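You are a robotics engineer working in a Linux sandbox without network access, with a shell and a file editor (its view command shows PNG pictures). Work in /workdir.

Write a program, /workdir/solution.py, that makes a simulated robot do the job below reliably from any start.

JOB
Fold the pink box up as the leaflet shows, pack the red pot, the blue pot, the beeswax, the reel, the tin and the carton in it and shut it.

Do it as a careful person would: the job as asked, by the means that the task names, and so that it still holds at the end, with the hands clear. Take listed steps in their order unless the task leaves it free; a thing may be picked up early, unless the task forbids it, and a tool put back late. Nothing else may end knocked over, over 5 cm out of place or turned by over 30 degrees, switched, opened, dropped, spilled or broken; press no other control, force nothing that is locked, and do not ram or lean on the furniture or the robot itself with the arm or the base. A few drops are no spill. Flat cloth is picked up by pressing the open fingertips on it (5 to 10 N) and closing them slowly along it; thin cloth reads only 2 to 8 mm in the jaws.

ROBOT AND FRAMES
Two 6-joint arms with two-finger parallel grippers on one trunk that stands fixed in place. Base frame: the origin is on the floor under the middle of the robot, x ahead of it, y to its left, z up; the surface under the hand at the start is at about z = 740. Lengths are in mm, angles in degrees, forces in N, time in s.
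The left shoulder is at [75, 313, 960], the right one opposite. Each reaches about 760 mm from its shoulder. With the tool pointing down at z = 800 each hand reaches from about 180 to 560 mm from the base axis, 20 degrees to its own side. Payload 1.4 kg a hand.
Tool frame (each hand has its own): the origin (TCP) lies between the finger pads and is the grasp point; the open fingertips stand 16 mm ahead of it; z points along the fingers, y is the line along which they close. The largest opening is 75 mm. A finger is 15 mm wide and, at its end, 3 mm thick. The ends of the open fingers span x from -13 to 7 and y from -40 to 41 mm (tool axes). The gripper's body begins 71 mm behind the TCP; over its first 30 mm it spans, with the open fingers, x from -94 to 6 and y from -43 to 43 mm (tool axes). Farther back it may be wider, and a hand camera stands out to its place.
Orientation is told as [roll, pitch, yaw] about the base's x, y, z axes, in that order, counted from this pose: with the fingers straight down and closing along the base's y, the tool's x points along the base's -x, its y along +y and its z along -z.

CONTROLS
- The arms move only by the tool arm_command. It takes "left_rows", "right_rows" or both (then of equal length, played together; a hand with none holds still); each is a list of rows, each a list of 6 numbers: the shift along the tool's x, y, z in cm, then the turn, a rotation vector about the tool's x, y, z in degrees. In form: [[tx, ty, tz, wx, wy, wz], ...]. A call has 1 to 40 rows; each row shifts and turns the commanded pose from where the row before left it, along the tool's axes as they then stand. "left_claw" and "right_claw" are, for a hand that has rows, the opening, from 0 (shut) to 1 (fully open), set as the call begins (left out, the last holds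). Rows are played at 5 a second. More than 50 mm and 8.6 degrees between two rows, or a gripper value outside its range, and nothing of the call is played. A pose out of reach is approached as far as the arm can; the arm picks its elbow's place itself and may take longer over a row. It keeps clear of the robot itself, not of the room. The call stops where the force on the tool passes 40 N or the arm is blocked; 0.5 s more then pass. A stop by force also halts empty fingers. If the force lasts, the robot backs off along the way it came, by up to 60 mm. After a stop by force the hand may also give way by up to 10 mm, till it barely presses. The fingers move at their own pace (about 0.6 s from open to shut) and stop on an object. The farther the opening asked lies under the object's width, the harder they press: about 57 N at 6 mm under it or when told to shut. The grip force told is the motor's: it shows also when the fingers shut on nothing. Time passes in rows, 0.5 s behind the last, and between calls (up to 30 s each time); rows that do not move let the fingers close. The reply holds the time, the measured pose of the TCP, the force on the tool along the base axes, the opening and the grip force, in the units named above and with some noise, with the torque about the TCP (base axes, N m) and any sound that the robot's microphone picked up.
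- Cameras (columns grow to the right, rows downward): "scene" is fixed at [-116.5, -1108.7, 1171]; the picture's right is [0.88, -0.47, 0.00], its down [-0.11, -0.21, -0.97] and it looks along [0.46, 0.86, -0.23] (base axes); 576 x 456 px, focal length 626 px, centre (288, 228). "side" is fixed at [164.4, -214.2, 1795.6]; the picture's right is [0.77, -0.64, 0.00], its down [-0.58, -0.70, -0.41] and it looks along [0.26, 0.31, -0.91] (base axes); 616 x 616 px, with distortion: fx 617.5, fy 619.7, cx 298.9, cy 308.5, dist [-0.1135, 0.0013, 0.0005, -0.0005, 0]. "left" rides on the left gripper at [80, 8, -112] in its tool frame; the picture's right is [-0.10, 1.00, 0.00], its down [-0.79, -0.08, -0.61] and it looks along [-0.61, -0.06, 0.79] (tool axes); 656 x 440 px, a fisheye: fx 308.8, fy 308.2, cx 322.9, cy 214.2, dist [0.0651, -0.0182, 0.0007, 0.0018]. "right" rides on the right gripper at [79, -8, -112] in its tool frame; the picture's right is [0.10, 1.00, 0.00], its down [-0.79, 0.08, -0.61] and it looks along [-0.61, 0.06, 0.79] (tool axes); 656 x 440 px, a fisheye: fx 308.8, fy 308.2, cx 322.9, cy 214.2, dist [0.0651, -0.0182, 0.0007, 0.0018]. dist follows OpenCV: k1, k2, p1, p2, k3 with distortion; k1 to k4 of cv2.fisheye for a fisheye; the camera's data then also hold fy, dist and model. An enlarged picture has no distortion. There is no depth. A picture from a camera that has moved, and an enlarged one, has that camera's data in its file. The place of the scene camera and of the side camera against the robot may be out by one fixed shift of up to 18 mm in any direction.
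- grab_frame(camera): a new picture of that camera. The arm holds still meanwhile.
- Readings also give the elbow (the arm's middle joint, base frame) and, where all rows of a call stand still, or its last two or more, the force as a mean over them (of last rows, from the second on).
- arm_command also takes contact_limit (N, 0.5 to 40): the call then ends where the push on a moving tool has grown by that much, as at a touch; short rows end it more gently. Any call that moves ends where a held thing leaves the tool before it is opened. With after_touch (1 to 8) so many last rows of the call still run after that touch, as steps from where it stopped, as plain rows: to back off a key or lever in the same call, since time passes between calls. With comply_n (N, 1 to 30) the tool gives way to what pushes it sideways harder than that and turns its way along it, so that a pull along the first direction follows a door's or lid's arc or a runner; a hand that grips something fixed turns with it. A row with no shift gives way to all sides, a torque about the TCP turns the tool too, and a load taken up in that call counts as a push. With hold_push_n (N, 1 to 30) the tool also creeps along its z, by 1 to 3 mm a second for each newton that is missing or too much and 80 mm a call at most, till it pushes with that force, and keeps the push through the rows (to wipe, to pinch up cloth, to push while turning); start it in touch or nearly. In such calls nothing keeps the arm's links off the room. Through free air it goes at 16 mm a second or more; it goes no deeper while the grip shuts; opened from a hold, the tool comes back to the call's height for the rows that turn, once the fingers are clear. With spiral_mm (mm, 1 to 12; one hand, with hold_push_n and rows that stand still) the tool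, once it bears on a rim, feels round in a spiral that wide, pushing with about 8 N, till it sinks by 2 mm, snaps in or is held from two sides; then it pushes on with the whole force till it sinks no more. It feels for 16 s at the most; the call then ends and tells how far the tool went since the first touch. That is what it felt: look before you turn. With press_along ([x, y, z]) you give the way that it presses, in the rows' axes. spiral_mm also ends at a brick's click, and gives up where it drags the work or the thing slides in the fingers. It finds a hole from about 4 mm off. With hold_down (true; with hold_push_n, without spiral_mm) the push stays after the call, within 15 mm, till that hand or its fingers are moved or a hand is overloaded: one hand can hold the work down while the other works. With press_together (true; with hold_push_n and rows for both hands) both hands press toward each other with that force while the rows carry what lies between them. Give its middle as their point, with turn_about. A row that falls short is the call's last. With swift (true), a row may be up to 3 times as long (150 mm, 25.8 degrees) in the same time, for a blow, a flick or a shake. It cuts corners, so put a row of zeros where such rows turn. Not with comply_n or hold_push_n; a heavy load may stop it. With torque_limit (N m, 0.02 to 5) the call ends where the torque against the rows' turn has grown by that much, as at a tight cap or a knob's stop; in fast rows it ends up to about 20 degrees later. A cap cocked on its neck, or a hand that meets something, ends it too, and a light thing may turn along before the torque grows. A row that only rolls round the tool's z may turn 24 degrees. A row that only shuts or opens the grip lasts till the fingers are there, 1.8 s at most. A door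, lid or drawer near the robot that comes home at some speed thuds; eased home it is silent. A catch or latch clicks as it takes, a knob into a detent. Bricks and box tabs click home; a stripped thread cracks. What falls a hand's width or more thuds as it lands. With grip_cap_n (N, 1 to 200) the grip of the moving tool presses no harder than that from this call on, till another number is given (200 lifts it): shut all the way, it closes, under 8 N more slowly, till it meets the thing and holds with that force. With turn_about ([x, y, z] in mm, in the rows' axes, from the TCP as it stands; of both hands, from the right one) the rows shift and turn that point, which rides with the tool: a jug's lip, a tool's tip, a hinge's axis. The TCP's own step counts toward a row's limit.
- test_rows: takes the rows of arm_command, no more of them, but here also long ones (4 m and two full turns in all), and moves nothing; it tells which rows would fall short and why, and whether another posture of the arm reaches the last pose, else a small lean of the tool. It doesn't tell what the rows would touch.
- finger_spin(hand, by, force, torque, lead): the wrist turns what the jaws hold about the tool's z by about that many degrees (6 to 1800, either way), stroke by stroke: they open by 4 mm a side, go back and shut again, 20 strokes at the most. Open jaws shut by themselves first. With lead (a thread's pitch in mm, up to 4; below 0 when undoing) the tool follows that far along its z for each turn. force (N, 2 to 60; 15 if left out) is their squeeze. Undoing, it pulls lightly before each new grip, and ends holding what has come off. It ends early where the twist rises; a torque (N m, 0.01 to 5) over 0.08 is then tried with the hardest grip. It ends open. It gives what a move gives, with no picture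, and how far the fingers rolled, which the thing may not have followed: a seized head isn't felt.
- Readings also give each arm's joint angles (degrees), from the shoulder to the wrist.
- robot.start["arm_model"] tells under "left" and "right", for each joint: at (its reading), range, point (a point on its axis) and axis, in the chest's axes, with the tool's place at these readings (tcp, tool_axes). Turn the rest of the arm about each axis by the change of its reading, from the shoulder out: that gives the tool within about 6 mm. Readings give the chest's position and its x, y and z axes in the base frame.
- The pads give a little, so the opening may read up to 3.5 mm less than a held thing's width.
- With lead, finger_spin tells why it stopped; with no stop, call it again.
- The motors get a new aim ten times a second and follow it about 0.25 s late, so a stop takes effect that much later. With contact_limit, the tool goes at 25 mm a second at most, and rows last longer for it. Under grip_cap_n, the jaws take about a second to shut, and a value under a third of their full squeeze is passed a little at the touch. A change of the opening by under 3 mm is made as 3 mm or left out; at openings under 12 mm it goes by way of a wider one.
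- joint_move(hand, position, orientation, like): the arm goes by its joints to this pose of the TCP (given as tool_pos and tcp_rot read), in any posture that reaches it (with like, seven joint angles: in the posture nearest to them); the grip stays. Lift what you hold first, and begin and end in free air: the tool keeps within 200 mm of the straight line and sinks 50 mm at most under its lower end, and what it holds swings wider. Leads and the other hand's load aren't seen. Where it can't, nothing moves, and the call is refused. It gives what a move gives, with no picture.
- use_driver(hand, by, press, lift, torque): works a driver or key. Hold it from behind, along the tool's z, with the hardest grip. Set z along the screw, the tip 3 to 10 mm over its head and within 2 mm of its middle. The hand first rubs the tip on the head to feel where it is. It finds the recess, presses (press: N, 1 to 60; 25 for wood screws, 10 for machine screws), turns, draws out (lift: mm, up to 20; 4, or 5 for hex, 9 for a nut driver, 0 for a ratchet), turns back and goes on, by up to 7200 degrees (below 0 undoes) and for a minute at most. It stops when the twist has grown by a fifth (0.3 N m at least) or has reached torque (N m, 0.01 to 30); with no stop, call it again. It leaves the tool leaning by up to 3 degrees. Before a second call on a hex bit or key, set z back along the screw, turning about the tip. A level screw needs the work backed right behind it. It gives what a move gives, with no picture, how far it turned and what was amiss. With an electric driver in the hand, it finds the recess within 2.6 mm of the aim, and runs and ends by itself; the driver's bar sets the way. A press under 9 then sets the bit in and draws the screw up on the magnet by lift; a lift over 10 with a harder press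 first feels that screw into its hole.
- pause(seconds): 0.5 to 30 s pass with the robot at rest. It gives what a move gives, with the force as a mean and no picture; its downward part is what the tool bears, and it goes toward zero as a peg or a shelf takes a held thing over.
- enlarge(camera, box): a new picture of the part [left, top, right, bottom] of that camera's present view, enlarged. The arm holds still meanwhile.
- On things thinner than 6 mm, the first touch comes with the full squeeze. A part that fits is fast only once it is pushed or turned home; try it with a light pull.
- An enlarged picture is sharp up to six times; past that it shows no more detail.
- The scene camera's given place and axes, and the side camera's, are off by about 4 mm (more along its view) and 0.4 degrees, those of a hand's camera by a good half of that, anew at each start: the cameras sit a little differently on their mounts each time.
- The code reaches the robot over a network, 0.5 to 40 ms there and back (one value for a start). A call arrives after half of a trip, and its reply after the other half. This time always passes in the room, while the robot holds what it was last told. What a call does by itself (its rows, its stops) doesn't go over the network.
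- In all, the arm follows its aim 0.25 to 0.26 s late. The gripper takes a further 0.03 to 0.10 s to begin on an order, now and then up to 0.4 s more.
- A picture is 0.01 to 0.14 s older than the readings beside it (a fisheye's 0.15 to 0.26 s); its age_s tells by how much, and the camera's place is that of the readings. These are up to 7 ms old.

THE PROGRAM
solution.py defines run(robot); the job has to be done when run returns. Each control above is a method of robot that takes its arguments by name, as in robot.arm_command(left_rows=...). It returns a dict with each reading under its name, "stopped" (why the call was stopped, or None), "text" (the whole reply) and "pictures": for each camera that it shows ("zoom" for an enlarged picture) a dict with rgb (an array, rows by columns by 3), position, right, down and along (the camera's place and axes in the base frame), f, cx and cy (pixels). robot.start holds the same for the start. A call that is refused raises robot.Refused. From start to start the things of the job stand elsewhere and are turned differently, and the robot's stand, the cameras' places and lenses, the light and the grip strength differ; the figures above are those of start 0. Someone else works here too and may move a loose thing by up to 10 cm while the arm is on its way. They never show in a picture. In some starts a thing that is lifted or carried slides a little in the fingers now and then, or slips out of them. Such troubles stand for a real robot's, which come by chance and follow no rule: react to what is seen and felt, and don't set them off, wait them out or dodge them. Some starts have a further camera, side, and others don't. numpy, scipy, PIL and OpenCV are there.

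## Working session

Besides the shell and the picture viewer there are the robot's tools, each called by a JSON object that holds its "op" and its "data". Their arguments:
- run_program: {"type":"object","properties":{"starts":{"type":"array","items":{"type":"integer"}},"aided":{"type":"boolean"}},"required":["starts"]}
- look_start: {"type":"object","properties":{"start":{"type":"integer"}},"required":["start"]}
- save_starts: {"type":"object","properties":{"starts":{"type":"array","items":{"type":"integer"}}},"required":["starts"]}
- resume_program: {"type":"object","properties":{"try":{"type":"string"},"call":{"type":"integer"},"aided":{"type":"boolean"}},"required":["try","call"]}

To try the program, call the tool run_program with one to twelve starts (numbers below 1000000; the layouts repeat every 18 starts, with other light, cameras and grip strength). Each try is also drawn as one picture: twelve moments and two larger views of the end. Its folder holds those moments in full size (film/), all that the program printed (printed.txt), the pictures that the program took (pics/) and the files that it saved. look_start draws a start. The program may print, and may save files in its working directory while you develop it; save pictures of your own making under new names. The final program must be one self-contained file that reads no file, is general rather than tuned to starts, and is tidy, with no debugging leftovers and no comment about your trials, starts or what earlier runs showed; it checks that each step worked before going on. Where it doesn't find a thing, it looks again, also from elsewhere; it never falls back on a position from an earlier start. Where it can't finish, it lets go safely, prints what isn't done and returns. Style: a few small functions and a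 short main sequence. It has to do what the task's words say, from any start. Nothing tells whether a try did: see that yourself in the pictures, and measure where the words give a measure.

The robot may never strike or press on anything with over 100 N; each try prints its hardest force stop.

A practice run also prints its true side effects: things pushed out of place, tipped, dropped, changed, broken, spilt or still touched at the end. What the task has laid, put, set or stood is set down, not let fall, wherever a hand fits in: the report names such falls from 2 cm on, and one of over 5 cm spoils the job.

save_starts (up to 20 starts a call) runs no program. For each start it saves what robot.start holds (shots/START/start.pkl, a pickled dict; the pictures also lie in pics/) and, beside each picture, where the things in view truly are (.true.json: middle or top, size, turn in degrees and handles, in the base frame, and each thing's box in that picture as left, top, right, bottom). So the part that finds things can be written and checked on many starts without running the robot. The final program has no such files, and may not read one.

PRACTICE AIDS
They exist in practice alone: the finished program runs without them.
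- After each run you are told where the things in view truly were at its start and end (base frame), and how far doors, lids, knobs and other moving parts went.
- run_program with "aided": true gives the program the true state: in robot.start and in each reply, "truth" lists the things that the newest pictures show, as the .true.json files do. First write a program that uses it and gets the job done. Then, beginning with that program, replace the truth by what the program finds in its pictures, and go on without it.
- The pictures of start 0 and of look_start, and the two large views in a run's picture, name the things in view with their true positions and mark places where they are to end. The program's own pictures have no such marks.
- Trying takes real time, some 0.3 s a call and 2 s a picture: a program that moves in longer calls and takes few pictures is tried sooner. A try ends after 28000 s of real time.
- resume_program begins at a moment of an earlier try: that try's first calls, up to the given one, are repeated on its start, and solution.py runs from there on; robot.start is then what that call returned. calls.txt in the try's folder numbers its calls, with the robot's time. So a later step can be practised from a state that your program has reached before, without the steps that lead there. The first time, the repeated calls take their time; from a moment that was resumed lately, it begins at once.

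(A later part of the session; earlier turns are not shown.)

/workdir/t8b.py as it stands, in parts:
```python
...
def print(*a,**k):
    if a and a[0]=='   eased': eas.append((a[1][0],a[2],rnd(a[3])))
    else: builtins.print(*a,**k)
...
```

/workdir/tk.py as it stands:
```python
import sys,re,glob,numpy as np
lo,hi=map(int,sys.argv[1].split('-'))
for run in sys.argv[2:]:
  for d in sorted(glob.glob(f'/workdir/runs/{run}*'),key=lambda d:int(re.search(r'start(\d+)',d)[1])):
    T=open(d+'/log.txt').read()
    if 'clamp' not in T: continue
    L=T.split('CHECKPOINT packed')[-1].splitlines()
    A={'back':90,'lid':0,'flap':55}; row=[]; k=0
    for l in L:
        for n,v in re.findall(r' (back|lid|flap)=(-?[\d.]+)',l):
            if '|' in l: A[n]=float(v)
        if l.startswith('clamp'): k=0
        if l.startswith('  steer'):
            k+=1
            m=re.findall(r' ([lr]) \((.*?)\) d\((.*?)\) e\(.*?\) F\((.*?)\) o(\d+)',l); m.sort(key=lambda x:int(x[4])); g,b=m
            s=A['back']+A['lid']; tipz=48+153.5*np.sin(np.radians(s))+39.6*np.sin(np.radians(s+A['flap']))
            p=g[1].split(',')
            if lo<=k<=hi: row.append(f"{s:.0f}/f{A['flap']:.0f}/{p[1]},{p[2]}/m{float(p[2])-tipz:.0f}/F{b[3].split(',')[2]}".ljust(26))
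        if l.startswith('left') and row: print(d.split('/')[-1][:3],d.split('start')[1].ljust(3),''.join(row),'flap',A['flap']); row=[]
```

```bash
cd /workdir && cat dev/g_lid.py dev/z_main.py
```

```text
def grip_front(bot):
    h = bot.front
    at = lambda z, f=0: finger(bot, np.array([0, -78.5, z]), V, UP, near(bot), 0, -f * UP)
    reach(bot, h, at(100), 28)
    move(bot, h, [at(60), at(27)], step=15)
    move(bot, h, at(27), 0, hold=3)
    move(bot, h, at(27, 6))
    bot.held = h, at(27, 6)[1]
    report(bot, 'gripped', bot.box, [h])


def free_front(bot):
    h = bot.front
    at = lambda z: finger(bot, np.array([0, -78.5, z]), V, UP, near(bot))
    bot.held = None
    move(bot, h, at(27), 28, hold=2)
    move(bot, h, [at(62), finger(bot, np.array([0, -140, 70]), V, turned(UP, -V, 20), near(bot))], step=20)


def steer(bot, goals, more, tries=3):
    """Go to waypoints against loads that are only roughly known; `more` gathers the push that makes up for the lag."""
    for i in range(tries):
        bot.go(step=8, **{h: (T, push + more[h]) for h, (T, push) in goals.items()})
        late = [bot.arms[h] for h, (T, _) in goals.items() if gap(bot.arms[h].now, T)[0] > 1.8]
        for arm in late:
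            push = more[arm.name] + 0.7 * np.linalg.solve(arm.give(arm.aim), arm.aim - arm.q)
            more[arm.name] = push * min(1, 30 / gap(arm.command(arm.aim, 0, push), arm.chain(arm.aim)[0])[0])
        if not late:
            break
    report(bot, f'  steer {i}', bot.box, list(goals))


def on_lid(back, lid, s, off=0.0):
    return apply(panel_poses({'back': back, 'lid': lid})['lid'], [0, 129.5 + s, -off])


def lift_lid(bot, peak):
    """Take the lid by its flap and bend the back wall up so far that the lid stays off the table."""
    def at(back, lid, bend=0, lift=0):
        T = panel_poses({'back': back, 'lid': lid, 'flap': bot.angles['flap'] - bend})['flap']
        return finger(bot, apply(T, [0, 300 + lift, CARD / 2]), T[:3, 2], turned(T[:3, 1], near(bot), 14), near(bot))[0]

    h, first = bot.back, (bot.angles['back'], bot.angles['lid'])
    way = [at(back, min(0.55 * back, 16), back / 4) for back in np.linspace(14, peak, 6)]
    reach(bot, h, at(*first, 0, 50), 26)
    move(bot, h, at(*first), step=15)
    move(bot, h, at(*first), 0, hold=3)
    report(bot, 'flap held', bot.box, [h])
    move(bot, h, way, step=15, hold=1)
    report(bot, 'lifted', bot.box, [h])
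    move(bot, h, way[::-1] + [at(14, 3)], step=15)
    move(bot, h, at(14, 3), 26, hold=2)
    move(bot, h, at(14, 3, 0, 55), step=20)
    report(bot, 'freed', bot.box, [h])


def behind_lid(bot, tip, slope, f=0.0):
    """A waypoint for the shut fingers that push the lid up from below, the lid standing at slope."""
    side = turned(V, near(bot), np.clip(95 - slope, 0, 20))
    return finger(bot, tip, side, turned(UP, side, np.clip(150 - slope, 0, 62)), near(bot), 0, f * turned(UP, -V, slope))


def lid_path(bot, slope=0):
    """Waypoints that push the lid up from the slope it has."""
    steps = ((24, 14, 140), (36, 21, 130), (48, 27, 125), (60, 32, 115), (70, 36, 100), (82, 34, 75))
    return [behind_lid(bot, on_lid(b, l, s), b + l, b / 40) for b, l, s in steps if b + l > slope]


def push_lid(bot):
    """Push the lid up from behind, and the back wall with it."""
    h, back, lid = bot.back, bot.angles['back'], bot.angles['lid']
    reach(bot, h, behind_lid(bot, np.array([0, 335, 110]), 0), 0)
    move(bot, h, [behind_lid(bot, on_lid(back, lid, s, 18), back + lid) for s in (195, 125)] + lid_path(bot, back + lid), step=12, hold=1)
    report(bot, 'upright', bot.box)


def raise_back(bot):
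    """While one hand holds the front wall, the other stands the back wall up."""
    for attempt in range(5):
        park(bot, bot.back)
        grip_front(bot)
        low = on_lid(bot.angles['back'], bot.angles['lid'], 153)[2] < 36
        if low:
            lift_lid(bot, min(52 + 4 * attempt, 58))
        else:
            push_lid(bot)
            move(bot, bot.back, [T for T, _ in lid_path(bot)[-2:0:-1]] + [behind_lid(bot, np.array([0, 310, 110]), 40)], step=15)
        park(bot, bot.back)
        free_front(bot)
        look(bot, bot.front, -20, ['back lid'])
        if not low and bot.angles['back'] > 25:
            bot.hands = [bot.front]
            return
    raise Failed('the back wall does not stand')


def astride(bot, slope, back, press=2.5, stop=0.0, off=0.0):
    """A waypoint with one finger on the lid and the other behind the back wall."""
    heel = apply(panel_poses({'back': back})['back'], [0, 81.5 + 39, 0])
    toe = min((on_lid(back, slope - back, s) for s in range(55, 90)), key=lambda p: abs(np.linalg.norm(p - heel) - 76))
    line = unit(toe - heel)
    up = np.cross(line, U)
    return finger(bot, heel + off * up, line, up, near(bot), -37.5, press * turned(UP, -V, slope) - stop * V)


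def ahead(bot, v, z, force=(0, 0, 0), lean=42):
    """A waypoint for the shut fingers that lean in from the front."""
    return finger(bot, np.array([0, v, z]), V, turned(UP, -V, lean), near(bot), 0, force)


def lag(bot, h, way):
    """How far the hand stands behind this waypoint, along the box."""
    return (apply(bot.arms[h].now, TIP * UP) - apply(way[0], TIP * UP)) @ bot.box[:3, 1]


def clamp(bot, steps):
    """Clamp the box between the finger at its back and the other hand; gives the shift of the former against the model."""
    front = lambda f: ahead(bot, -85.2, 30, f * V)
    move(bot, bot.front, [ahead(bot, -140, 35), front(0.7)], 0, step=15)
    for slope, back, f, off in steps:
        way = astride(bot, slope, back, 2.4, f, off)
        bot.go(step=8, hold=1, **{bot.back: way, bot.front: front(f + 0.7)}, **claw(bot.back, 75))
        report(bot, 'clamp', bot.box)
    bot.box = bot.box @ pose(lag(bot, bot.front, front(0)) * V)
    return pose(lag(bot, bot.back, astride(bot, slope, back)) * bot.box[:3, 1])


def tuck_flap(bot, shift, deeper):
    """Bend the flap in with a finger and lead it down behind the front wall, while the other hand lowers the lid and takes the push."""
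    h, guide, box, more = bot.back, bot.front, bot.box, dict.fromkeys(HANDS, NO_PUSH)

    def backing(slope, press=2.6, stop=0.0):
        T, push = astride(bot, slope, 90, press, stop)
        return shift @ box @ inv(bot.box) @ T, push

    steer(bot, {h: backing(154), guide: ahead(bot, -91, 30)}, more)
    move(bot, guide, [ahead(bot, -135, 35), ahead(bot, -125, 97, lean=-3)], step=15)
    easy = bot.arms[h].force[2]
    for slope, v, z, lean, f in ((154, -106, 97, -3, 0), (155, -94, 94, -3, 1), (155, -85, 91, 0, 2), (155, -77, 87, 10, 3), (156, -70, 81, 22, 3.5),
                                 (159, -69, 74, 32, 3.5), (163, -69, 66, 40, 3), (167, -71, 58, 42, 3), (170, -73, 55, 42, 2.5), (173, -82, 60, 42, 0)):
        tip = ahead(bot, v + deeper * (v > -75), z + 1.5 * deeper, f * V, lean)
        steer(bot, {h: backing(slope, 2.6 + 0.3 * f * (slope < 158), 0.9 * f), guide: tip}, more)
        bot.box = box @ pose(lag(bot, h, backing(slope)) * V)
        stuck = bot.arms[h].now[2, 3] > backing(slope)[0][2, 3] + 7 or bot.arms[h].force[2] > easy + 6
        if stuck:
            move(bot, h, backing(152), step=8)
            break
    move(bot, guide, [ahead(bot, -130, 85), ahead(bot, -150, 115)], step=15)
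    report(bot, 'left', bot.box)
    return not stuck


def flap_juts(bot):
    """How far the flap shows beyond the line of the front wall's foot, which is taken from the wall's bare end."""
    h = bot.front
    reach(bot, h, finger(bot, np.array([0, -112, 110]), V, turned(UP, near(bot), 8), near(bot)), 75, hold=2)
    pic = bot.picture(h)
    keep(bot, 'flap', h, pic)
    X, rgb = overhead(pic, pose(TABLE * UP) @ inv(bot.box) @ bot.arms[h].eye(), (0, -85), 95, 0.5)
    u, card = X[:, 0, 0] * near(bot)[0], cv2.morphologyEx(np.uint8(pink(rgb)), cv2.MORPH_OPEN, np.ones((3, 3)))[:, 90:]
    edge, end = card.argmax(1) * 0.5, u[card[:, :130].any(1)].max()
    middle = np.abs(u - end + 80) < 35
    line = np.polyval(np.polyfit(u[middle], edge[middle], 1), u)
    print('   juts', keep.n, np.median((edge - line)[np.abs(u - end + 9) < 5]))
    return np.median((edge - line)[np.abs(u - end + 9) < 5])


def shut_lid(bot):
    h = bot.back
    grip_front(bot)
    push_lid(bot)
    free_front(bot)
    steps = ((135, 70, 0, 10), (135, 70, 0, 0), (142, 82, 1.5, 0), (148, 90, 3, 0), (154, 90, 3, 0))
    for deeper in (0, 2, 4, -1, 3):
        if tuck_flap(bot, clamp(bot, steps), deeper) and flap_juts(bot) < 3.5:
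            break
        move(bot, h, astride(bot, 154, 86), step=8)
        steps = steps[-1:]
    else:
        raise Failed('the flap does not go in')
    for press, stop in ((7, 1), (11, 2)):
        move(bot, h, astride(bot, 181, 89, press, stop), hold=1)
        report(bot, f'push {press}', bot.box, [h])
    move(bot, h, [pose(bot.box[:3, :3] @ d) @ bot.arms[h].now for d in (3 * V + 4 * UP, 40 * V + 50 * UP, 150 * V + 90 * UP)], step=15)
    report(bot, 'off', bot.box, [h])
    park(bot, h)
    bot.angles.update(back=88, lid=93, flap=87)
    look(bot, bot.front, 0, ['lid'], near(bot), 230)
    if bot.angles['lid'] < 72:
        raise Failed('the lid does not stay shut')


def find_box(bot, shots=()):
    """Calibrate both arms on the flat blank and note where it lies."""
    for stances in (SIGHTS, SURVEYS[:2] + SIGHTS, SIGHTS):
        shots = list(shots)
        for stance in stances:
            shift = 0 if bot.box is None else np.clip(0.6 * apply(bot.box, [0, 70, 0])[1] - 15, -130, 130)
            stand(bot, stance, shift, left_claw=0, right_claw=0)
            shots += sight(bot)
        if min(sum(shot[0] == h for shot in shots) for h in HANDS) > 2:
            worst = calibrate(bot, bot.shots[:1] + [shots])
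            print('calibrated', len(shots), round(worst, 1), bot.box[:2, 3], round(bearing(bot.box[:, 0]), 1), truth(bot.last)[0])
            if worst < 5:
                if truth(bot.last)[0]: bot.delta = bot.box @ inv(true_box(bot.last))
                return bot.shots.append(shots)
        shots = []
    raise Failed('the box is not to be seen')


def find_all(bot):
    find_box(bot, sight(bot, bot.robot.start['pictures']))
    maps = [bare_table(bot, *view) for view in survey(bot, bot.goods)]
    bot.spots, bot.room = maps[0][0], np.max([room for _, room in maps], 0)
    way = np.sign(bot.box[0, 0])
    bot.back, bot.front = HANDS[::int(way)]
    bot.home = flat_pose(385, -40 * way, 90 - 90 * way)


def lay_out(bot):
    """Make room, and slide the blank to where both hands can work on it."""
    for _ in range(7):
        clear_table(bot)
        far, askew = gap(bot.box, bot.home)
        if far < 14 and askew < 4:
            return
        drag(bot, bot.home)
        find_box(bot)
    raise Failed('the box does not slide into reach')


def withdraw(bot):
    """Set down what is being carried, let go and take both hands away."""
    bot.held = None
    for h, arm in bot.arms.items():
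        try:
            if h == bot.carrier:
                move(bot, h, pose((TABLE + 6 - apply(arm.now, TIP * UP)[2]) * UP) @ arm.now, step=10, hold=1)
            move(bot, h, arm.now, arm.opening + 12, hold=3, grip_cap_n=200)
            move(bot, h, pose(max(0, TABLE + 130 - arm.now[2, 3]) * UP) @ arm.now @ pose(-30 * UP), step=15)
            park(bot, h)
        except (Failed, bot.robot.Refused):
            print(f'The {h} hand is not parked.')


STEPS = [('found', find_all), ('cleared', clear_table), ('laid', lay_out), ('sides', fold_sides), ('fears', lambda bot: fold_ears(bot, bot.front, 'fear')), ('bears', lambda bot: fold_ears(bot, bot.back, 'bear')),
         ('tray', fold_front), ('edges', fold_lid_edges), ('gathered', gather), ('open', raise_back),
         ('packed', lambda bot: [pack(bot, g) for g in bot.goods]), ('done', shut_lid)]


def run(robot):
    names = [n for n, _ in STEPS]
    if FROM:
        bot = resume(robot, *FROM)
    else:
        bot = Bot(Counted(robot))
    try:
        for name, step in STEPS[names.index({'raised': 'bears', 'wings': 'tray'}.get(FROM[1], FROM[1])) + 1 if FROM else 0:names.index(UPTO) + 1]:
            step(bot)
            checkpoint(bot, name)
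    except (Failed, robot.Refused) as e:
        print('FAILED', e)
        withdraw(bot)
```

```bash
cd /workdir && cat dev/h_pack.py dev/d_dev.py dev/d2_look.py
```

```text
LEANS = (25, 32, 39, 46)
CARRY, SLIDE = 74.0, 12.0
PLATE = np.array(list(product((100.0, 130, 160, 190), range(-420, 421, 20), (845, 865, 885))))
OUTLINE = np.array([(*(a + t * (np.array(b) - a)), CARD / 2, i) for i, (_, _, _, outline, _) in enumerate(PANELS.values())
                    for a, b in zip(np.array(outline), outline[1:] + outline[:1]) for t in np.linspace(0, 1, 2 + int(np.linalg.norm(b - a) / 8))])


def outline(bot, box=None):
    return apply(bot.box if box is None else box, place(stack(bot.angles), OUTLINE[:, :3], OUTLINE[:, 3].astype(int)))


def distance(P, Q):
    return np.linalg.norm(np.atleast_2d(P)[:, None, :2] - Q[:, :2], axis=2).min(1)


def in_box(bot, spots):
    return apply(inv(bot.box), np.c_[np.atleast_2d(spots), np.zeros(len(np.atleast_2d(spots)))])[:, :2].T


def boxed(bot, good):
    return np.abs(in_box(bot, good.spot)).max() < 72


def obstacles(bot, good):
    points = np.vstack([PLATE, outline(bot)] + [g.hull() for g in bot.goods if g is not good])
    return points[points[:, 2] > TABLE + 8]


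def clearance(points, T, opening):
    """How far the points stay from the hand's fingers, body and camera."""
    x, y, z = apply(inv(T), points).T
    d = np.minimum(TIP - z, 100)
    hand = np.max([-d, x - 6.5, 0.76 * (-x - 5.5 - 0.85 * d), np.abs(y) - opening / 2 - np.maximum(3 + 0.13 * d, 0.4 * d - 4), -z - 200], 0)
    return min(hand.min(), np.sqrt((x - 86)**2 + (y / 1.3)**2 + (z + 120)**2).min() - 21)


class Clasp:
    """A way to hold a thing: by which hand, where its camera points and how far the hand leans that way."""

    def __init__(self, good, h, toward, lean):
        self.h, self.toward, self.lean = h, toward, lean
        self.width = 2 * good.half[int(abs(cos(toward - good.yaw)) > 0.7)]

    def at(self, spot, lift=0.0, back=0.0, toward=None):
        side = heading(self.toward if toward is None else toward)
        up = turned(UP, side, self.lean)
        tip = np.array([*spot, TABLE + lift + 10]) + up * (back - (7.5 - 5.5 * sin(self.lean)) / cos(self.lean))
        return tool_at(tip, np.cross(UP, side), up, side)

    def fits(self, bot, points, spot, toward, room):
        poses = [self.at(spot, lift, back, toward) for lift, back in ((0, 0), (CARRY, 0), (0, 45), (CARRY, 35))]
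        return (np.linalg.norm(spot - bot.arms[self.h].points[0][:2]) < 535 + 200 * sin(self.lean)
                and all(clearance(points, T, self.width + room) > 3 for T in poses) and all(reaches(bot, self.h, T, 3.5) for T in poses))


def homeward(bot, h, spot):
    return bearing(bot.arms[h].points[0][:2] - spot)


def clasps(bot, good, hands, leans=LEANS, room=20):
    points = obstacles(bot, good)
    for lean in leans:
        for h in sorted(hands, key=lambda h: h != bot.front):
            home = homeward(bot, h, good.spot)
            for toward in sorted(home + np.arange(-75, 76, 15) if good.round else good.yaw + np.arange(0, 360, 90), key=lambda t: -cos(t - home - good.veer)):
                clasp = Clasp(good, h, toward, lean)
                if clasp.fits(bot, points, good.spot, toward, room):
                    yield clasp
                    if good.round:
                        break


def berth(bot, good):
    """The free place in the box that is nearest to the thing's own."""
    places = good.place + np.mgrid[-70:71:2, -100:101:2].reshape(2, -1).T
    spots = apply(bot.box, np.c_[places, np.zeros(len(places))])[:, :2]
    cost = np.linalg.norm(places - good.place, axis=1) + 20 * np.maximum(np.abs(places - [0, 7]) + good.half - [62, 65], 0).sum(1)
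    for g in bot.goods:
        if g is not good and boxed(bot, g):
            cost += 10 * np.maximum(good.half[1] + 5 - g.beyond(spots - SLIDE * bot.box[:2, 1] - g.spot, g.yaw), 0)
    return spots[cost.argmin()]


def into_box(bot, good, room=20):
    """The clasp, spot and heading that take the thing straight to its place in the box, or None."""
    if in_box(bot, good.spot)[1, 0] < 35 or boxed(bot, good):
        for clasp in clasps(bot, good, [bot.front], LEANS[:1], room):
            if clasp.width == 2 * good.half[0]:
                return clasp, berth(bot, good), bearing(-bot.box[:, 1])


def layings(bot, good, barred):
    """Clasps, free spots and headings by which the thing can be moved, the spots near the front of the box first."""
    points, (u, v) = obstacles(bot, good), in_box(bot, bot.spots)
    free = (bot.room > 36) & ~barred & (distance(bot.spots, np.array([g.spot for g in bot.goods if g is not good])) > 72)
    free &= (distance(bot.spots, points) > 44) & ((np.abs(u) > 80) | (np.abs(v - 120) > 210))
    order = [i for i in np.argsort(np.linalg.norm(bot.spots - apply(bot.home, [0, -135, 0])[:2], axis=1)) if free[i]]
    for clasp in clasps(bot, good, bot.hands):
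        for spot in bot.spots[order]:
            for toward in homeward(bot, clasp.h, spot) + np.array([0, 30, -30, 60, -60]):
                if clasp.fits(bot, points, spot, toward, 12):
                    yield clasp, spot, toward


def onto_table(bot, good, barred, handy=False):
    """A way to lay the thing elsewhere, or None; if it is to lie handy, to where it can be packed from."""
    plans, was = [], (good.spot, good.yaw)
    for clasp, spot, toward in islice(layings(bot, good, barred), 400):
        good.spot, good.yaw = spot, good.yaw + toward - clasp.toward
        fine = not handy or into_box(bot, good, 28)
        good.spot, good.yaw = was
        if fine:
            return clasp, spot, toward
        plans += [(clasp, spot, toward)] * bool(np.linalg.norm(spot - good.spot) > 30)
    return plans[0] if plans else None


def survey(bot, wanted):
    """Look over the table from several places till the wanted things are found; the tin is what is left when the others are."""
    views, wanted = [], sorted(wanted, key=lambda g: g.colour is None)
    for shift in (0, 90, -90):
        for stance in SURVEYS:
            stand(bot, stance, shift, left_claw=1, right_claw=1)
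            views += [(bot.picture(h), arm.eye()) for h, arm in bot.arms.items()]
            keep(bot, 'survey', 'left', views[-2][0]), keep(bot, 'survey', 'right', views[-1][0])
        while wanted and spot_good(bot, wanted[0], views, (470, 0), 520, 2.5):
            wanted.pop(0)
        if not wanted:
            return views
    raise Failed(f'the {wanted[0].name} is not to be seen')


def sight_good(bot, good, clasp):
    """Look at the thing from over it; True if it lies where it was thought to."""
    h, arm, spot, yaw = clasp.h, bot.arms[clasp.h], good.spot, good.yaw
    park(bot, other(h))
    for lift, back in ((90, 35), (55, 35), (40, 110)):
        T = clasp.at(spot, lift, back)
        if reaches(bot, h, T, 3.5):
            reach(bot, h, T, 75, hold=1)
            views = [(bot.picture(h), arm.eye())]
            keep(bot, 'item', h, views[0][0], name=good.name)
            if spot_good(bot, good, views, spot, 130, 1.5, CARD * boxed(bot, good)):
                return np.linalg.norm(good.spot - spot) < 12 and (good.round or abs(sin(good.yaw - yaw)) < 0.2)
    survey(bot, [good])
    return False


def ferry(bot, h, T):
    """Waypoints to a pose as the joints lead there, but never lower than both ends."""
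    arm = bot.arms[h]
    way = [arm.true(q) for q in np.linspace(arm.aim, arm.posture(arm.eased(T)), 9)]
    level = min(apply(way[i], TIP * UP)[2] for i in (0, -1))
    return [pose(max(0, level - apply(P, TIP * UP)[2]) * UP) @ P for P in way[1:]]


def carry(bot, good, clasp, goal, toward, floor):
    """Take the thing up and set it down at goal, or back where it lay if that place is blocked; True if it stayed in the fingers."""
    h, arm, origin = clasp.h, bot.arms[clasp.h], (good.spot, clasp.toward, CARD * boxed(bot, good))
    holding = lambda: abs(arm.opening + 1 - clasp.width) < 6
    at = lambda z, back=0: clasp.at(spot, level + z, back, way)
    spot, way, level = origin
    move(bot, h, at(10, 45), clasp.width + 20, step=25)
    if move(bot, h, [at(0, 25), at(0)], step=12, hold=1) and gap(arm.now, at(0))[0] < 8:
        move(bot, h, at(0), 0, hold=5, grip_cap_n=25)
        bot.carrier = h
    report(bot, f'took {good.name} {h} {clasp.toward:.0f} {clasp.lean}', bot.box, [h])
    via = [clasp.at(apply(bot.box, [0, -10, 0])[:2], CARRY, 0, toward)] * bool(floor)
    for place in ((goal, toward, floor), origin):
        up = at(CARRY - level)
        spot, way, level = place
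        short = pose(-SLIDE * bot.box[:3, 1] * bool(level))
        for leg, step in (([up], 20), (via, 25), ([short @ at(CARRY - level)], 25), ([short @ at(12), short @ at(3), at(0)], 8)):
            if holding() and leg:
                move(bot, h, ferry(bot, h, leg[0]) if step > 20 else leg, step=step, hold=1)
                good.spot = apply(arm.now @ inv(clasp.at((0, 0), level)), TABLE * UP)[:2]
        if not holding() or gap(arm.now, at(0))[0] < 15:
            break
    done, bot.carrier = holding(), None
    report(bot, f'down {done}', bot.box, [h])
    move(bot, h, arm.goal, max(arm.opening, clasp.width) + 9, hold=2, grip_cap_n=200)
    move(bot, h, [at(CARRY, back) for back in (0, 35)] if done else pose([0, 0, max(0, TABLE + 90 - arm.goal[2, 3])]) @ arm.goal, step=20)
    good.yaw += way - clasp.toward
    return done


def draw_in(bot, good):
    """Hook a finger over a thing that can't be taken where it lies, and draw it toward the nearer arm."""
    far, h = min((np.linalg.norm(good.spot - bot.arms[h].points[0][:2]), h) for h in bot.hands)
    clasp, home = Clasp(good, h, homeward(bot, h, good.spot), LEANS[-1]), heading(homeward(bot, h, good.spot))
    up, side = turned(UP, home, np.interp(far, (520, 680), (25, 62))), np.cross(home, UP) * bot.arms[h].side

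    def at(s, z, f=0):
        return tool_at(np.array([*good.spot, TABLE + good.height + z]) + (s - good.half[0]) * home, np.cross(up, side), up, side), f * (0.5 * home * (s > 0) - UP)

    if sight_good(bot, good, clasp):
        move(bot, h, at(40, 45), 0, step=20)
        move(bot, h, [at(-8, 14), at(-8, 0), at(-8, -3, 3), at(2, -3, 3), at(24, -3, 3), at(24, 6), at(55, 45)], step=10)
        report(bot, 'drawn', bot.box, [h])
        good.spot = good.spot + 28 * home[:2]
        sight_good(bot, good, clasp)


def shift(bot, good, plan, floor=0.0):
    """Carry out a plan, unless a close look shows that the thing lies elsewhere."""
    if plan is None:
        return draw_in(bot, good)
    clasp, goal, toward = plan
    yaw = good.yaw
    if sight_good(bot, good, clasp):
        clasp.toward += 0 if good.round else (good.yaw - yaw + 90) % 180 - 90
        if clasp.fits(bot, obstacles(bot, good), good.spot, clasp.toward, 14) and not carry(bot, good, clasp, goal, toward, floor):
            good.veer = -50 if good.veer > 0 else 50
            sight_good(bot, good, clasp)


def in_the_way(bot, spots, reach):
    """Whether things at these spots would meet the blank as it is slid home, or the hands as they fold it there."""
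    u, v = apply(inv(bot.home), np.c_[spots, np.zeros(len(spots))]).T[:2]
    hit = np.any([(np.abs(u) < w + reach) & (v > a - reach) & (v < b + reach) for w, a, b in ((150, -150, 150), (135, 0, 290), (100, -300, 385))], 0)
    gaps = [distance(spots, outline(bot, blend(bot.box, bot.home, t))) for t in np.linspace(0, 1, 13)]
    return hit | (np.min(gaps, 0) < np.minimum(reach + 15, gaps[0] - 3))


def clear_table(bot):
    barred = in_the_way(bot, bot.spots, 30) | (distance(bot.spots, outline(bot)) < 45)
    for _ in range(16):
        stray = [g for g in bot.goods if in_the_way(bot, g.spot[None], g.half[0])[0]]
        if not stray:
            return
        plans = ((g, onto_table(bot, g, barred)) for g in stray)
        shift(bot, *next((p for p in plans if p[1]), (stray[0], None)))
    raise Failed('the table is not clear for folding')


def gather(bot):
    """Lay the things where the hand at the box's front gets at them once the lid stands."""
    u, v = in_box(bot, bot.spots)
    bot.room[(u * near(bot)[0] < 70) & (np.abs(u) < 125) & (np.abs(v + 15) < 165)] = 99
    for _ in range(20):
        far = [g for g in bot.goods if not into_box(bot, g)]
        if not far:
            return
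        plans = ((g, onto_table(bot, g, v > 30, True)) for g in far)
        shift(bot, *next((p for p in plans if p[1]), (far[0], None)))
        park(bot, bot.back)
        look(bot, bot.front, -20, [])
    raise Failed('the things are not within reach of the box')


def pack(bot, good):
    """Put the thing in the box, and look whether it stands there in its place."""
    for attempt in range(8):
        plan = into_box(bot, good)
        if plan:
            shift(bot, good, plan, CARD)
        elif not boxed(bot, good):
            shift(bot, good, onto_table(bot, good, in_box(bot, bot.spots)[1] > 20, True))
        view = look(bot, bot.front, -20, ['back lid'])
        if boxed(bot, good) and not spot_good(bot, good, [view], good.spot, 60, 1.5, CARD):
            sight_good(bot, good, Clasp(good, bot.front, bearing(-bot.box[:, 1]), LEANS[0]))
        neat = np.linalg.norm(good.spot - berth(bot, good)) < 8 and (good.round or abs(sin(good.yaw - bearing(bot.box[:, 0]))) < 0.25)
        if boxed(bot, good) and (neat or attempt > 2 or not into_box(bot, good)):
            return
    raise Failed(f'the {good.name} is not in the box')


import pickle, sys
np.set_printoptions(suppress=True, precision=2, linewidth=170)
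LOG = open('log.txt', 'w', buffering=1)
SHORT = {'left side': 'side-', 'right side': 'side+', 'left front ear': 'fear-', 'right front ear': 'fear+', 'left back ear': 'bear-', 'right back ear': 'bear+',
         'left lid wing': 'wing-', 'right lid wing': 'wing+', 'front wall': 'front', 'wall top': 'top', 'inner wall': 'inner', 'back wall': 'back', 'lid': 'lid', 'lid flap': 'flap'}


def print(*a):
    LOG.write(' '.join(str(x) for x in a) + '\n')


def truth(r):
    t = {x['name']: x for x in r.get('truth', [])}
    b = t.get('pink box')
    return (b and (*b['centre'], b['yaw'], b['tilt'])), {SHORT[k[9:]]: v['now'] for k, v in t.items() if k[9:] in SHORT}


def true_box(r):
    b = truth(r)[0]
    return flat_pose(b[0], b[1], b[3])


def tip_pose(p, yaw, lean=(0, 0), at=(0, 0, TIP)):
    """lean: where the fingers point, as degrees toward +x and +y."""
    R = rotv([lean[1], -lean[0], 0]) @ rpy(0, 0, yaw)
    return pose(np.asarray(p, float) - R @ at, R)


def rnd(x):
    return '(' + ','.join(f'{v:.0f}' for v in x) + ')'


def report(bot, tag, B, hands=HANDS):
    s = f'{tag}'
    for h in hands:
        a = bot.arms[h]
        n, g = apply(inv(B) @ a.now, [0, 0, TIP]), apply(inv(B) @ a.goal, [0, 0, TIP])
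        s += f' {h[0]} {rnd(n)} d{rnd(n - g)} e{rnd(B[:3, :3].T @ vec(a.now[:3, :3] @ a.goal[:3, :3].T) * 10)} F{rnd(-B[:3, :3].T @ a.force)} o{a.opening:.0f}'
    b, ang = truth(bot.reply)
    old, bot.told = getattr(bot, 'told', {}), {**getattr(bot, 'told', {}), **ang}
    print(s, '|', b and [round(b[i]) for i in (0, 1, 2, 3)], ' '.join(f'{k}={v:.1f}' for k, v in sorted(ang.items()) if abs(v - old.get(k, 0)) > 1.5 or k in getattr(bot, 'watch', ())), *heard(bot))


def heard(bot):
    return [l for l in bot.reply["text"].splitlines() if "hear" in l or "click" in l]


def full(bot):
    a = truth(snap(bot, bot.box, 'scene', 45, (-65, -60, 35)))[1]
    a.update(truth(snap(bot, bot.box, 'side', 45, (65, -60, 35)))[1])
    print('      ', ' '.join(f'{k}={v:.1f}' for k, v in sorted(a.items()) if abs(v) > .5))


def snap(bot, B, cam='side', w=170, at=(0, 0, 20)):
    p = bot.robot.start['pictures'].get(cam) or bot.cams[cam]
    c = apply(inv(cam_pose(p)) @ B, at)
    q, r = project(p, c), w / c[2] * p['f']
    H, W = p['rgb'].shape[:2]
    return bot.robot.enlarge(camera=cam, box=[int(max(0, q[0] - r)), int(max(0, q[1] - r)), int(min(W, q[0] + r)), int(min(H, q[1] + r))])


def keep(bot, tag, h, pic, **more):
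    arm = bot.arms[h]
    keep.n = getattr(keep, 'n', 0) + 1
    pickle.dump(dict(tag=tag, h=h, pic=pic, q=arm.q, C=arm.now @ arm.mount, opening=arm.opening, box=bot.box, angles=dict(getattr(bot, 'angles', {})),
                     truth=bot.last.get('truth') if hasattr(bot, 'last') else None, **more), open(f'k{keep.n:03d}_{tag}.pkl', 'wb'))


class Counted:
    def __init__(self, robot, n=0, start=None):
        self.seen = {}
        self.r, self.n, self.start, self.Refused = robot, n, start or robot.start, robot.Refused

    def __getattr__(self, k):
        def call(**kw):
            self.n += 1
            r = getattr(self.r, k)(**kw)
            self.seen.update(truth(r)[1])
            return r
        return call


def checkpoint(bot, name):
    state = {k: v for k, v in bot.__dict__.items() if k not in ('robot', 'arms', 'fit', 'goods', 'last')}
    pickle.dump((bot.robot.n, bot.robot.start, {h: a.__dict__ for h, a in bot.arms.items()}, state, [g.__dict__ for g in bot.goods]), open(f'ck_{name}.pkl', 'wb'))
    print('CHECKPOINT', name, bot.robot.n, f"t={bot.reply['time_s']:.0f}")


def resume(robot, run, name):
    import glob
    n, start, arms, state, things = pickle.load(open(sorted(glob.glob(f'/workdir/runs/{run}*/ck_{name}.pkl'), key=len)[0], 'rb'))
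    bot = Bot(Counted(robot, n, start))
    bot.__dict__.update(state)
    bot.goods = goods()
    for g, t in zip(bot.goods, things):
        g.spot, g.yaw = t['spot'], t['yaw']
    for h in HANDS:
        bot.arms[h].__dict__.update(arms[h])
    return bot


def true_spot(bot, good):
    for t in bot.last.get('truth', []):
        if t['name'] == good.name and hasattr(bot, 'delta'):
            return apply(bot.delta, t['centre']).round(1), t['yaw'], t.get('tilt')


def told(bot, names, wrong):
    b, a = truth(bot.last)[0], dict(bot.robot.seen)
    if 'top' in a and 'inner' in a:
        a['roll'] = a['top'] + a['inner']
    print('   look', keep.n, f"t={bot.reply['time_s']:.0f} wrong={wrong:.3f}", rnd([*bot.box[:2, 3], bearing(bot.box[:, 0])]), b and rnd(b), ' '.join(f'{n}={bot.angles[n]:.1f}/{a.get(n, np.nan):.0f}' for n in names))
```

```bash
cd /workdir && python3 tk.py 2-11 091 | tail -30; grep -n "FAILED\|stop:\|failed" runs/091*/log.txt | head -30; ls pics | head -50; ls start0 start0/pics
```

```text
091 54  157/f55/-105,96/m8/F-1    157/f55/-91,95/m7/F0      157/f70/-85,90/m10/F1     157/f83/-76,90/m16/F2     162/f94/-72,80/m23/F1     162/f97/-69,73/m17/F0     166/f103/-71,61/m16/F-1   166/f106/-70,59/m14/F-2   169/f104/-73,53/m15/F-4   175/f90/-82,63/m42/F-1     flap 89.9
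091 55  158/f55/-105,98/m14/F-0   158/f55/-91,94/m10/F0     158/f66/-84,90/m12/F1     158/f78/-77,89/m16/F0     159/f95/-70,82/m18/F0     161/f98/-69,74/m15/F-0    164/f103/-70,61/m9/F-1    166/f103/-72,59/m15/F-2   174/f92/-74,55/m29/F-1    178/f89/-82,62/m49/F-0     flap 89.0
091 58  156/f55/-106,100/m8/F-2   156/f61/-94,91/m3/F-0     156/f76/-86,88/m7/F-3     157/f87/-71,92/m20/F-0    162/f91/-70,79/m20/F2     163/f95/-69,71/m17/F1     163/f102/-71,64/m11/F-0   163/f105/-70,57/m4/F0     163/f103/-74,53/m0/F-2    172/f91/-83,62/m32/F-3     flap 91.2
091 61  155/f55/-107,94/m1/F-2    155/f58/-92,94/m3/F-1     155/f74/-85,88/m6/F-0     155/f80/-74,93/m13/F-0    162/f89/-71,81/m23/F-1    166/f92/-70,69/m23/F2     166/f103/-70,65/m19/F-2   169/f103/-71,58/m19/F1    169/f103/-73,54/m15/F1    171/f91/-82,62/m30/F-2     flap 91.4
091 62  156/f55/-106,98/m7/F-2    156/f57/-93,93/m3/F-0     156/f74/-84,88/m7/F0      156/f79/-76,92/m13/F0     160/f95/-70,81/m18/F-1    165/f95/-70,67/m17/F0     165/f100/-70,67/m18/F-2   167/f102/-72,59/m16/F-2   169/f98/-74,53/m15/F-1    174/f92/-81,65/m41/F-1     flap 91.6
091 63  156/f55/-107,99/m10/F-2   156/f55/-92,94/m5/F0      156/f74/-84,90/m10/F0     156/f83/-75,91/m15/F0     161/f90/-70,80/m18/F0     161/f97/-70,72/m12/F-0    163/f106/-70,62/m8/F-2    165/f108/-70,59/m11/F-2   169/f101/-73,55/m18/F-4   179/f88/-83,62/m51/F0      flap 87.8
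091 64  154/f55/-103,97/m2/F-3    157/f55/-93,94/m6/F-2     157/f66/-84,91/m9/F-2     160/f76/-76,88/m20/F-1    161/f83/-70,81/m20/F2     164/f87/-71,72/m20/F1     166/f101/-70,64/m19/F-3   169/f104/-71,58/m20/F-2   171/f104/-73,54/m21/F-2   175/f94/-82,63/m40/F-1     flap 93.5
091 65  156/f55/-104,97/m8/F-0    156/f55/-91,94/m5/F0      156/f66/-84,91/m9/F0      156/f75/-78,91/m13/F0     160/f95/-70,79/m15/F-1    161/f95/-69,74/m14/F0     164/f103/-70,63/m12/F1    167/f103/-72,57/m15/F-2   169/f98/-74,55/m18/F-2    176/f90/-82,64/m45/F-1     flap 89.8
091 66  155/f55/-105,95/m3/F-1    155/f55/-92,95/m3/F-1     155/f66/-85,92/m6/F1      155/f84/-75,89/m11/F0     161/f94/-71,81/m20/F-1    162/f94/-70,71/m15/F0     162/f100/-71,63/m8/F-2    164/f103/-71,59/m10/F-2   164/f98/-74,54/m4/F-2     175/f90/-84,60/m38/F-2     flap 90.2
091 68  155/f55/-105,96/m3/F-1    155/f56/-91,95/m3/F0      155/f72/-85,88/m4/F1      155/f82/-76,91/m11/F1     159/f95/-71,80/m16/F0     157/f103/-69,72/m3/F-2    160/f105/-71,62/m1/F-2    166/f105/-71,59/m14/F-2   171/f98/-73,54/m22/F-1    174/f90/-84,61/m37/F-2     flap 90.4
091 69  156/f55/-106,99/m10/F-2   156/f55/-91,93/m4/F-0     156/f70/-84,89/m8/F-0     156/f77/-76,93/m15/F-0    162/f90/-71,79/m21/F1     162/f94/-68,75/m17/F-0    166/f102/-71,63/m16/F-1   166/f107/-71,57/m10/F0    166/f104/-73,54/m7/F-2    173/f91/-82,63/m36/F-2     flap 90.9
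091 71  154/f55/-106,99/m4/F-2    154/f57/-95,91/m-3/F-2    153/f76/-86,87/m-1/F-3    150/f94/-76,90/m1/F-5     152/f108/-66,81/m0/F-5    155/f104/-69,74/m0/F-5    161/f101/-72,60/m0/F-6    162/f109/-72,57/m1/F-8    178/f89/-68,62/m47/F-2    179/f89/-83,63/m53/F-1     flap 88.8
runs/091_start54/log.txt:209:   stop: stopped in row 6 (left hand): the held thing left the tool; the comman []
runs/091_start55/log.txt:159:   stop: stopped in row 6 (right hand): the held thing left the tool; the comma []
runs/091_start58/log.txt:151:   stop: stopped in row 4 (right hand): the held thing left the tool; the comma []
runs/091_start58/log.txt:186:   stop: stopped in row 6 (left hand): the held thing left the tool; the comman []
runs/091_start61/log.txt:99:   stop: stopped in row 6 (right hand): the held thing left the tool; the comma []
runs/091_start61/log.txt:215:   stop: stopped in row 7 (left hand): the held thing left the tool; the comman []
runs/091_start62/log.txt:220:   stop: stopped in row 7 (left hand): the held thing left the tool; the comman []
runs/091_start64/log.txt:63:   stop: stopped in row 6 (right hand): the held thing left the tool; the comma []
runs/091_start64/log.txt:182:   stop: stopped in row 3 (right hand): the held thing left the tool; the comma []
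runs/091_start64/log.txt:221:   stop: stopped in row 6 (left hand): the held thing left the tool; the comman []
runs/091_start65/log.txt:187:   stop: stopped in row 4 (right hand): the held thing left the tool; the comma []
runs/091_start65/log.txt:227:   stop: stopped in row 5 (left hand): the held thing left the tool; the comman []
runs/091_start66/log.txt:186:   stop: stopped in row 3 (right hand): the held thing left the tool; the comma []
runs/091_start66/log.txt:232:   stop: stopped in row 5 (left hand): the held thing left the tool; the comman []
runs/091_start68/log.txt:175:   stop: stopped in row 4 (right hand): the held thing left the tool; the comma []
runs/091_start69/log.txt:95:   stop: stopped in row 5 (right hand): the held thing left the tool; the comma []
runs/091_start69/log.txt:202:   stop: stopped in row 5 (left hand): the held thing left the tool; the comman []
runs/091_start71/log.txt:177:   stop:  [('right hand out of reach, approached as far as the arm can', 'row 18 (row 18: the arm would meet the other arm; short by 4.0 mm and 0.0 degrees)')]
runs/091_start71/log.txt:213:   stop: stopped in row 5 (left hand): the held thing left the tool; the comman []
m1.png
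r1.png
start0:
pics

start0/pics:
000_left.json
000_left.png
000_right.json
000_right.png
000_scene.json
000_scene.png
000_side.json
000_side.png
```

View /workdir/start0/pics/000_side.png

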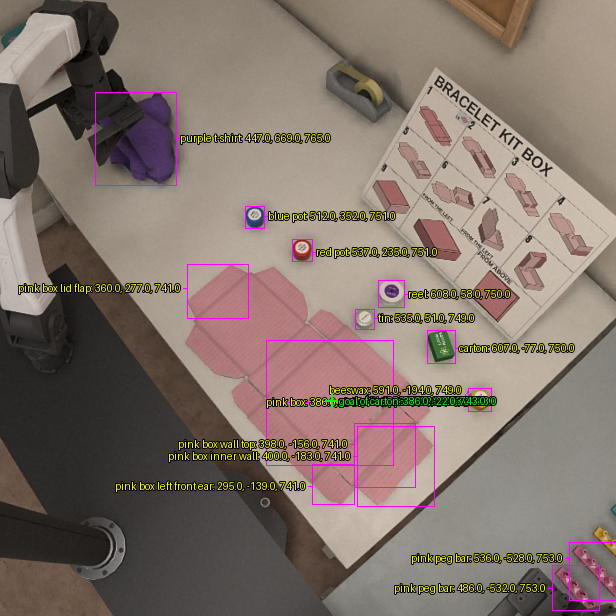

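```bash
cd /workdir && ls runs | head -30; ls runs/00[1-3]*/pics | head -40; python3 -c "import pyflakes; print(pyflakes.__version__)"; python3 -c "import black" ; python3 --version
```

```text
002_start1
003_start3
004_start0
005_start0
005_start5
006_start3
007_start0
008_start0
009_start0
010_start5
011_start12
012_start0
013_start0
014_start4
015_start4
016_start4
017_start4
018_start4
019_start4
020_start7
021_start7
022_start7
023_start7
024_start7
025_start7
026_start7
027_start7
028_start7
029_start7
030_start7
runs/002_start1/pics:
000_left.json
000_left.png
000_right.json
000_right.png
000_scene.json
000_scene.png
000_side.json
000_side.png
001_zoom.json
001_zoom.png
002_zoom.json
002_zoom.png
003_zoom.json
003_zoom.png
004_zoom.json
004_zoom.png
005_zoom.json
005_zoom.png
006_zoom.json
006_zoom.png

runs/003_start3/pics:
000_left.json
000_left.png
000_right.json
000_right.png
000_scene.json
000_scene.png
000_side.json
000_side.png
001_zoom.json
001_zoom.png
002_zoom.json
002_zoom.png
003_zoom.json
003_zoom.png
004_zoom.json
004_zoom.png
005_left.json
Python 3.13.15Traceback (most recent call last):
  File "<string>", line 1, in <module>
    import pyflakes; print(pyflakes.__version__)
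    ^^^^^^^^^^^^^^^
ModuleNotFoundError: No module named 'pyflakes'
Traceback (most recent call last):
  File "<string>", line 1, in <module>
    import black
ModuleNotFoundError: No module named 'black'
```

```bash
cd /workdir && python3 -c "
from PIL import Image
import glob
fs=sorted(glob.glob('runs/002_start1/pics/*zoom.png'))
ims=[Image.open(f).convert('RGB') for f in fs]
print([i.size for i in ims])
W=560
ims=[i.resize((W,int(i.size[1]*W/i.size[0]))) for i in ims]
H=max(i.size[1] for i in ims)
o=Image.new('RGB',(W*3,H*2))
for k,i in enumerate(ims[:6]): o.paste(i,((k%3)*W,(k//3)*H))
o.save('pics/m1.png')
"
```

```text
[(616, 616), (616, 616), (616, 616), (616, 616), (616, 616), (616, 616)]
```

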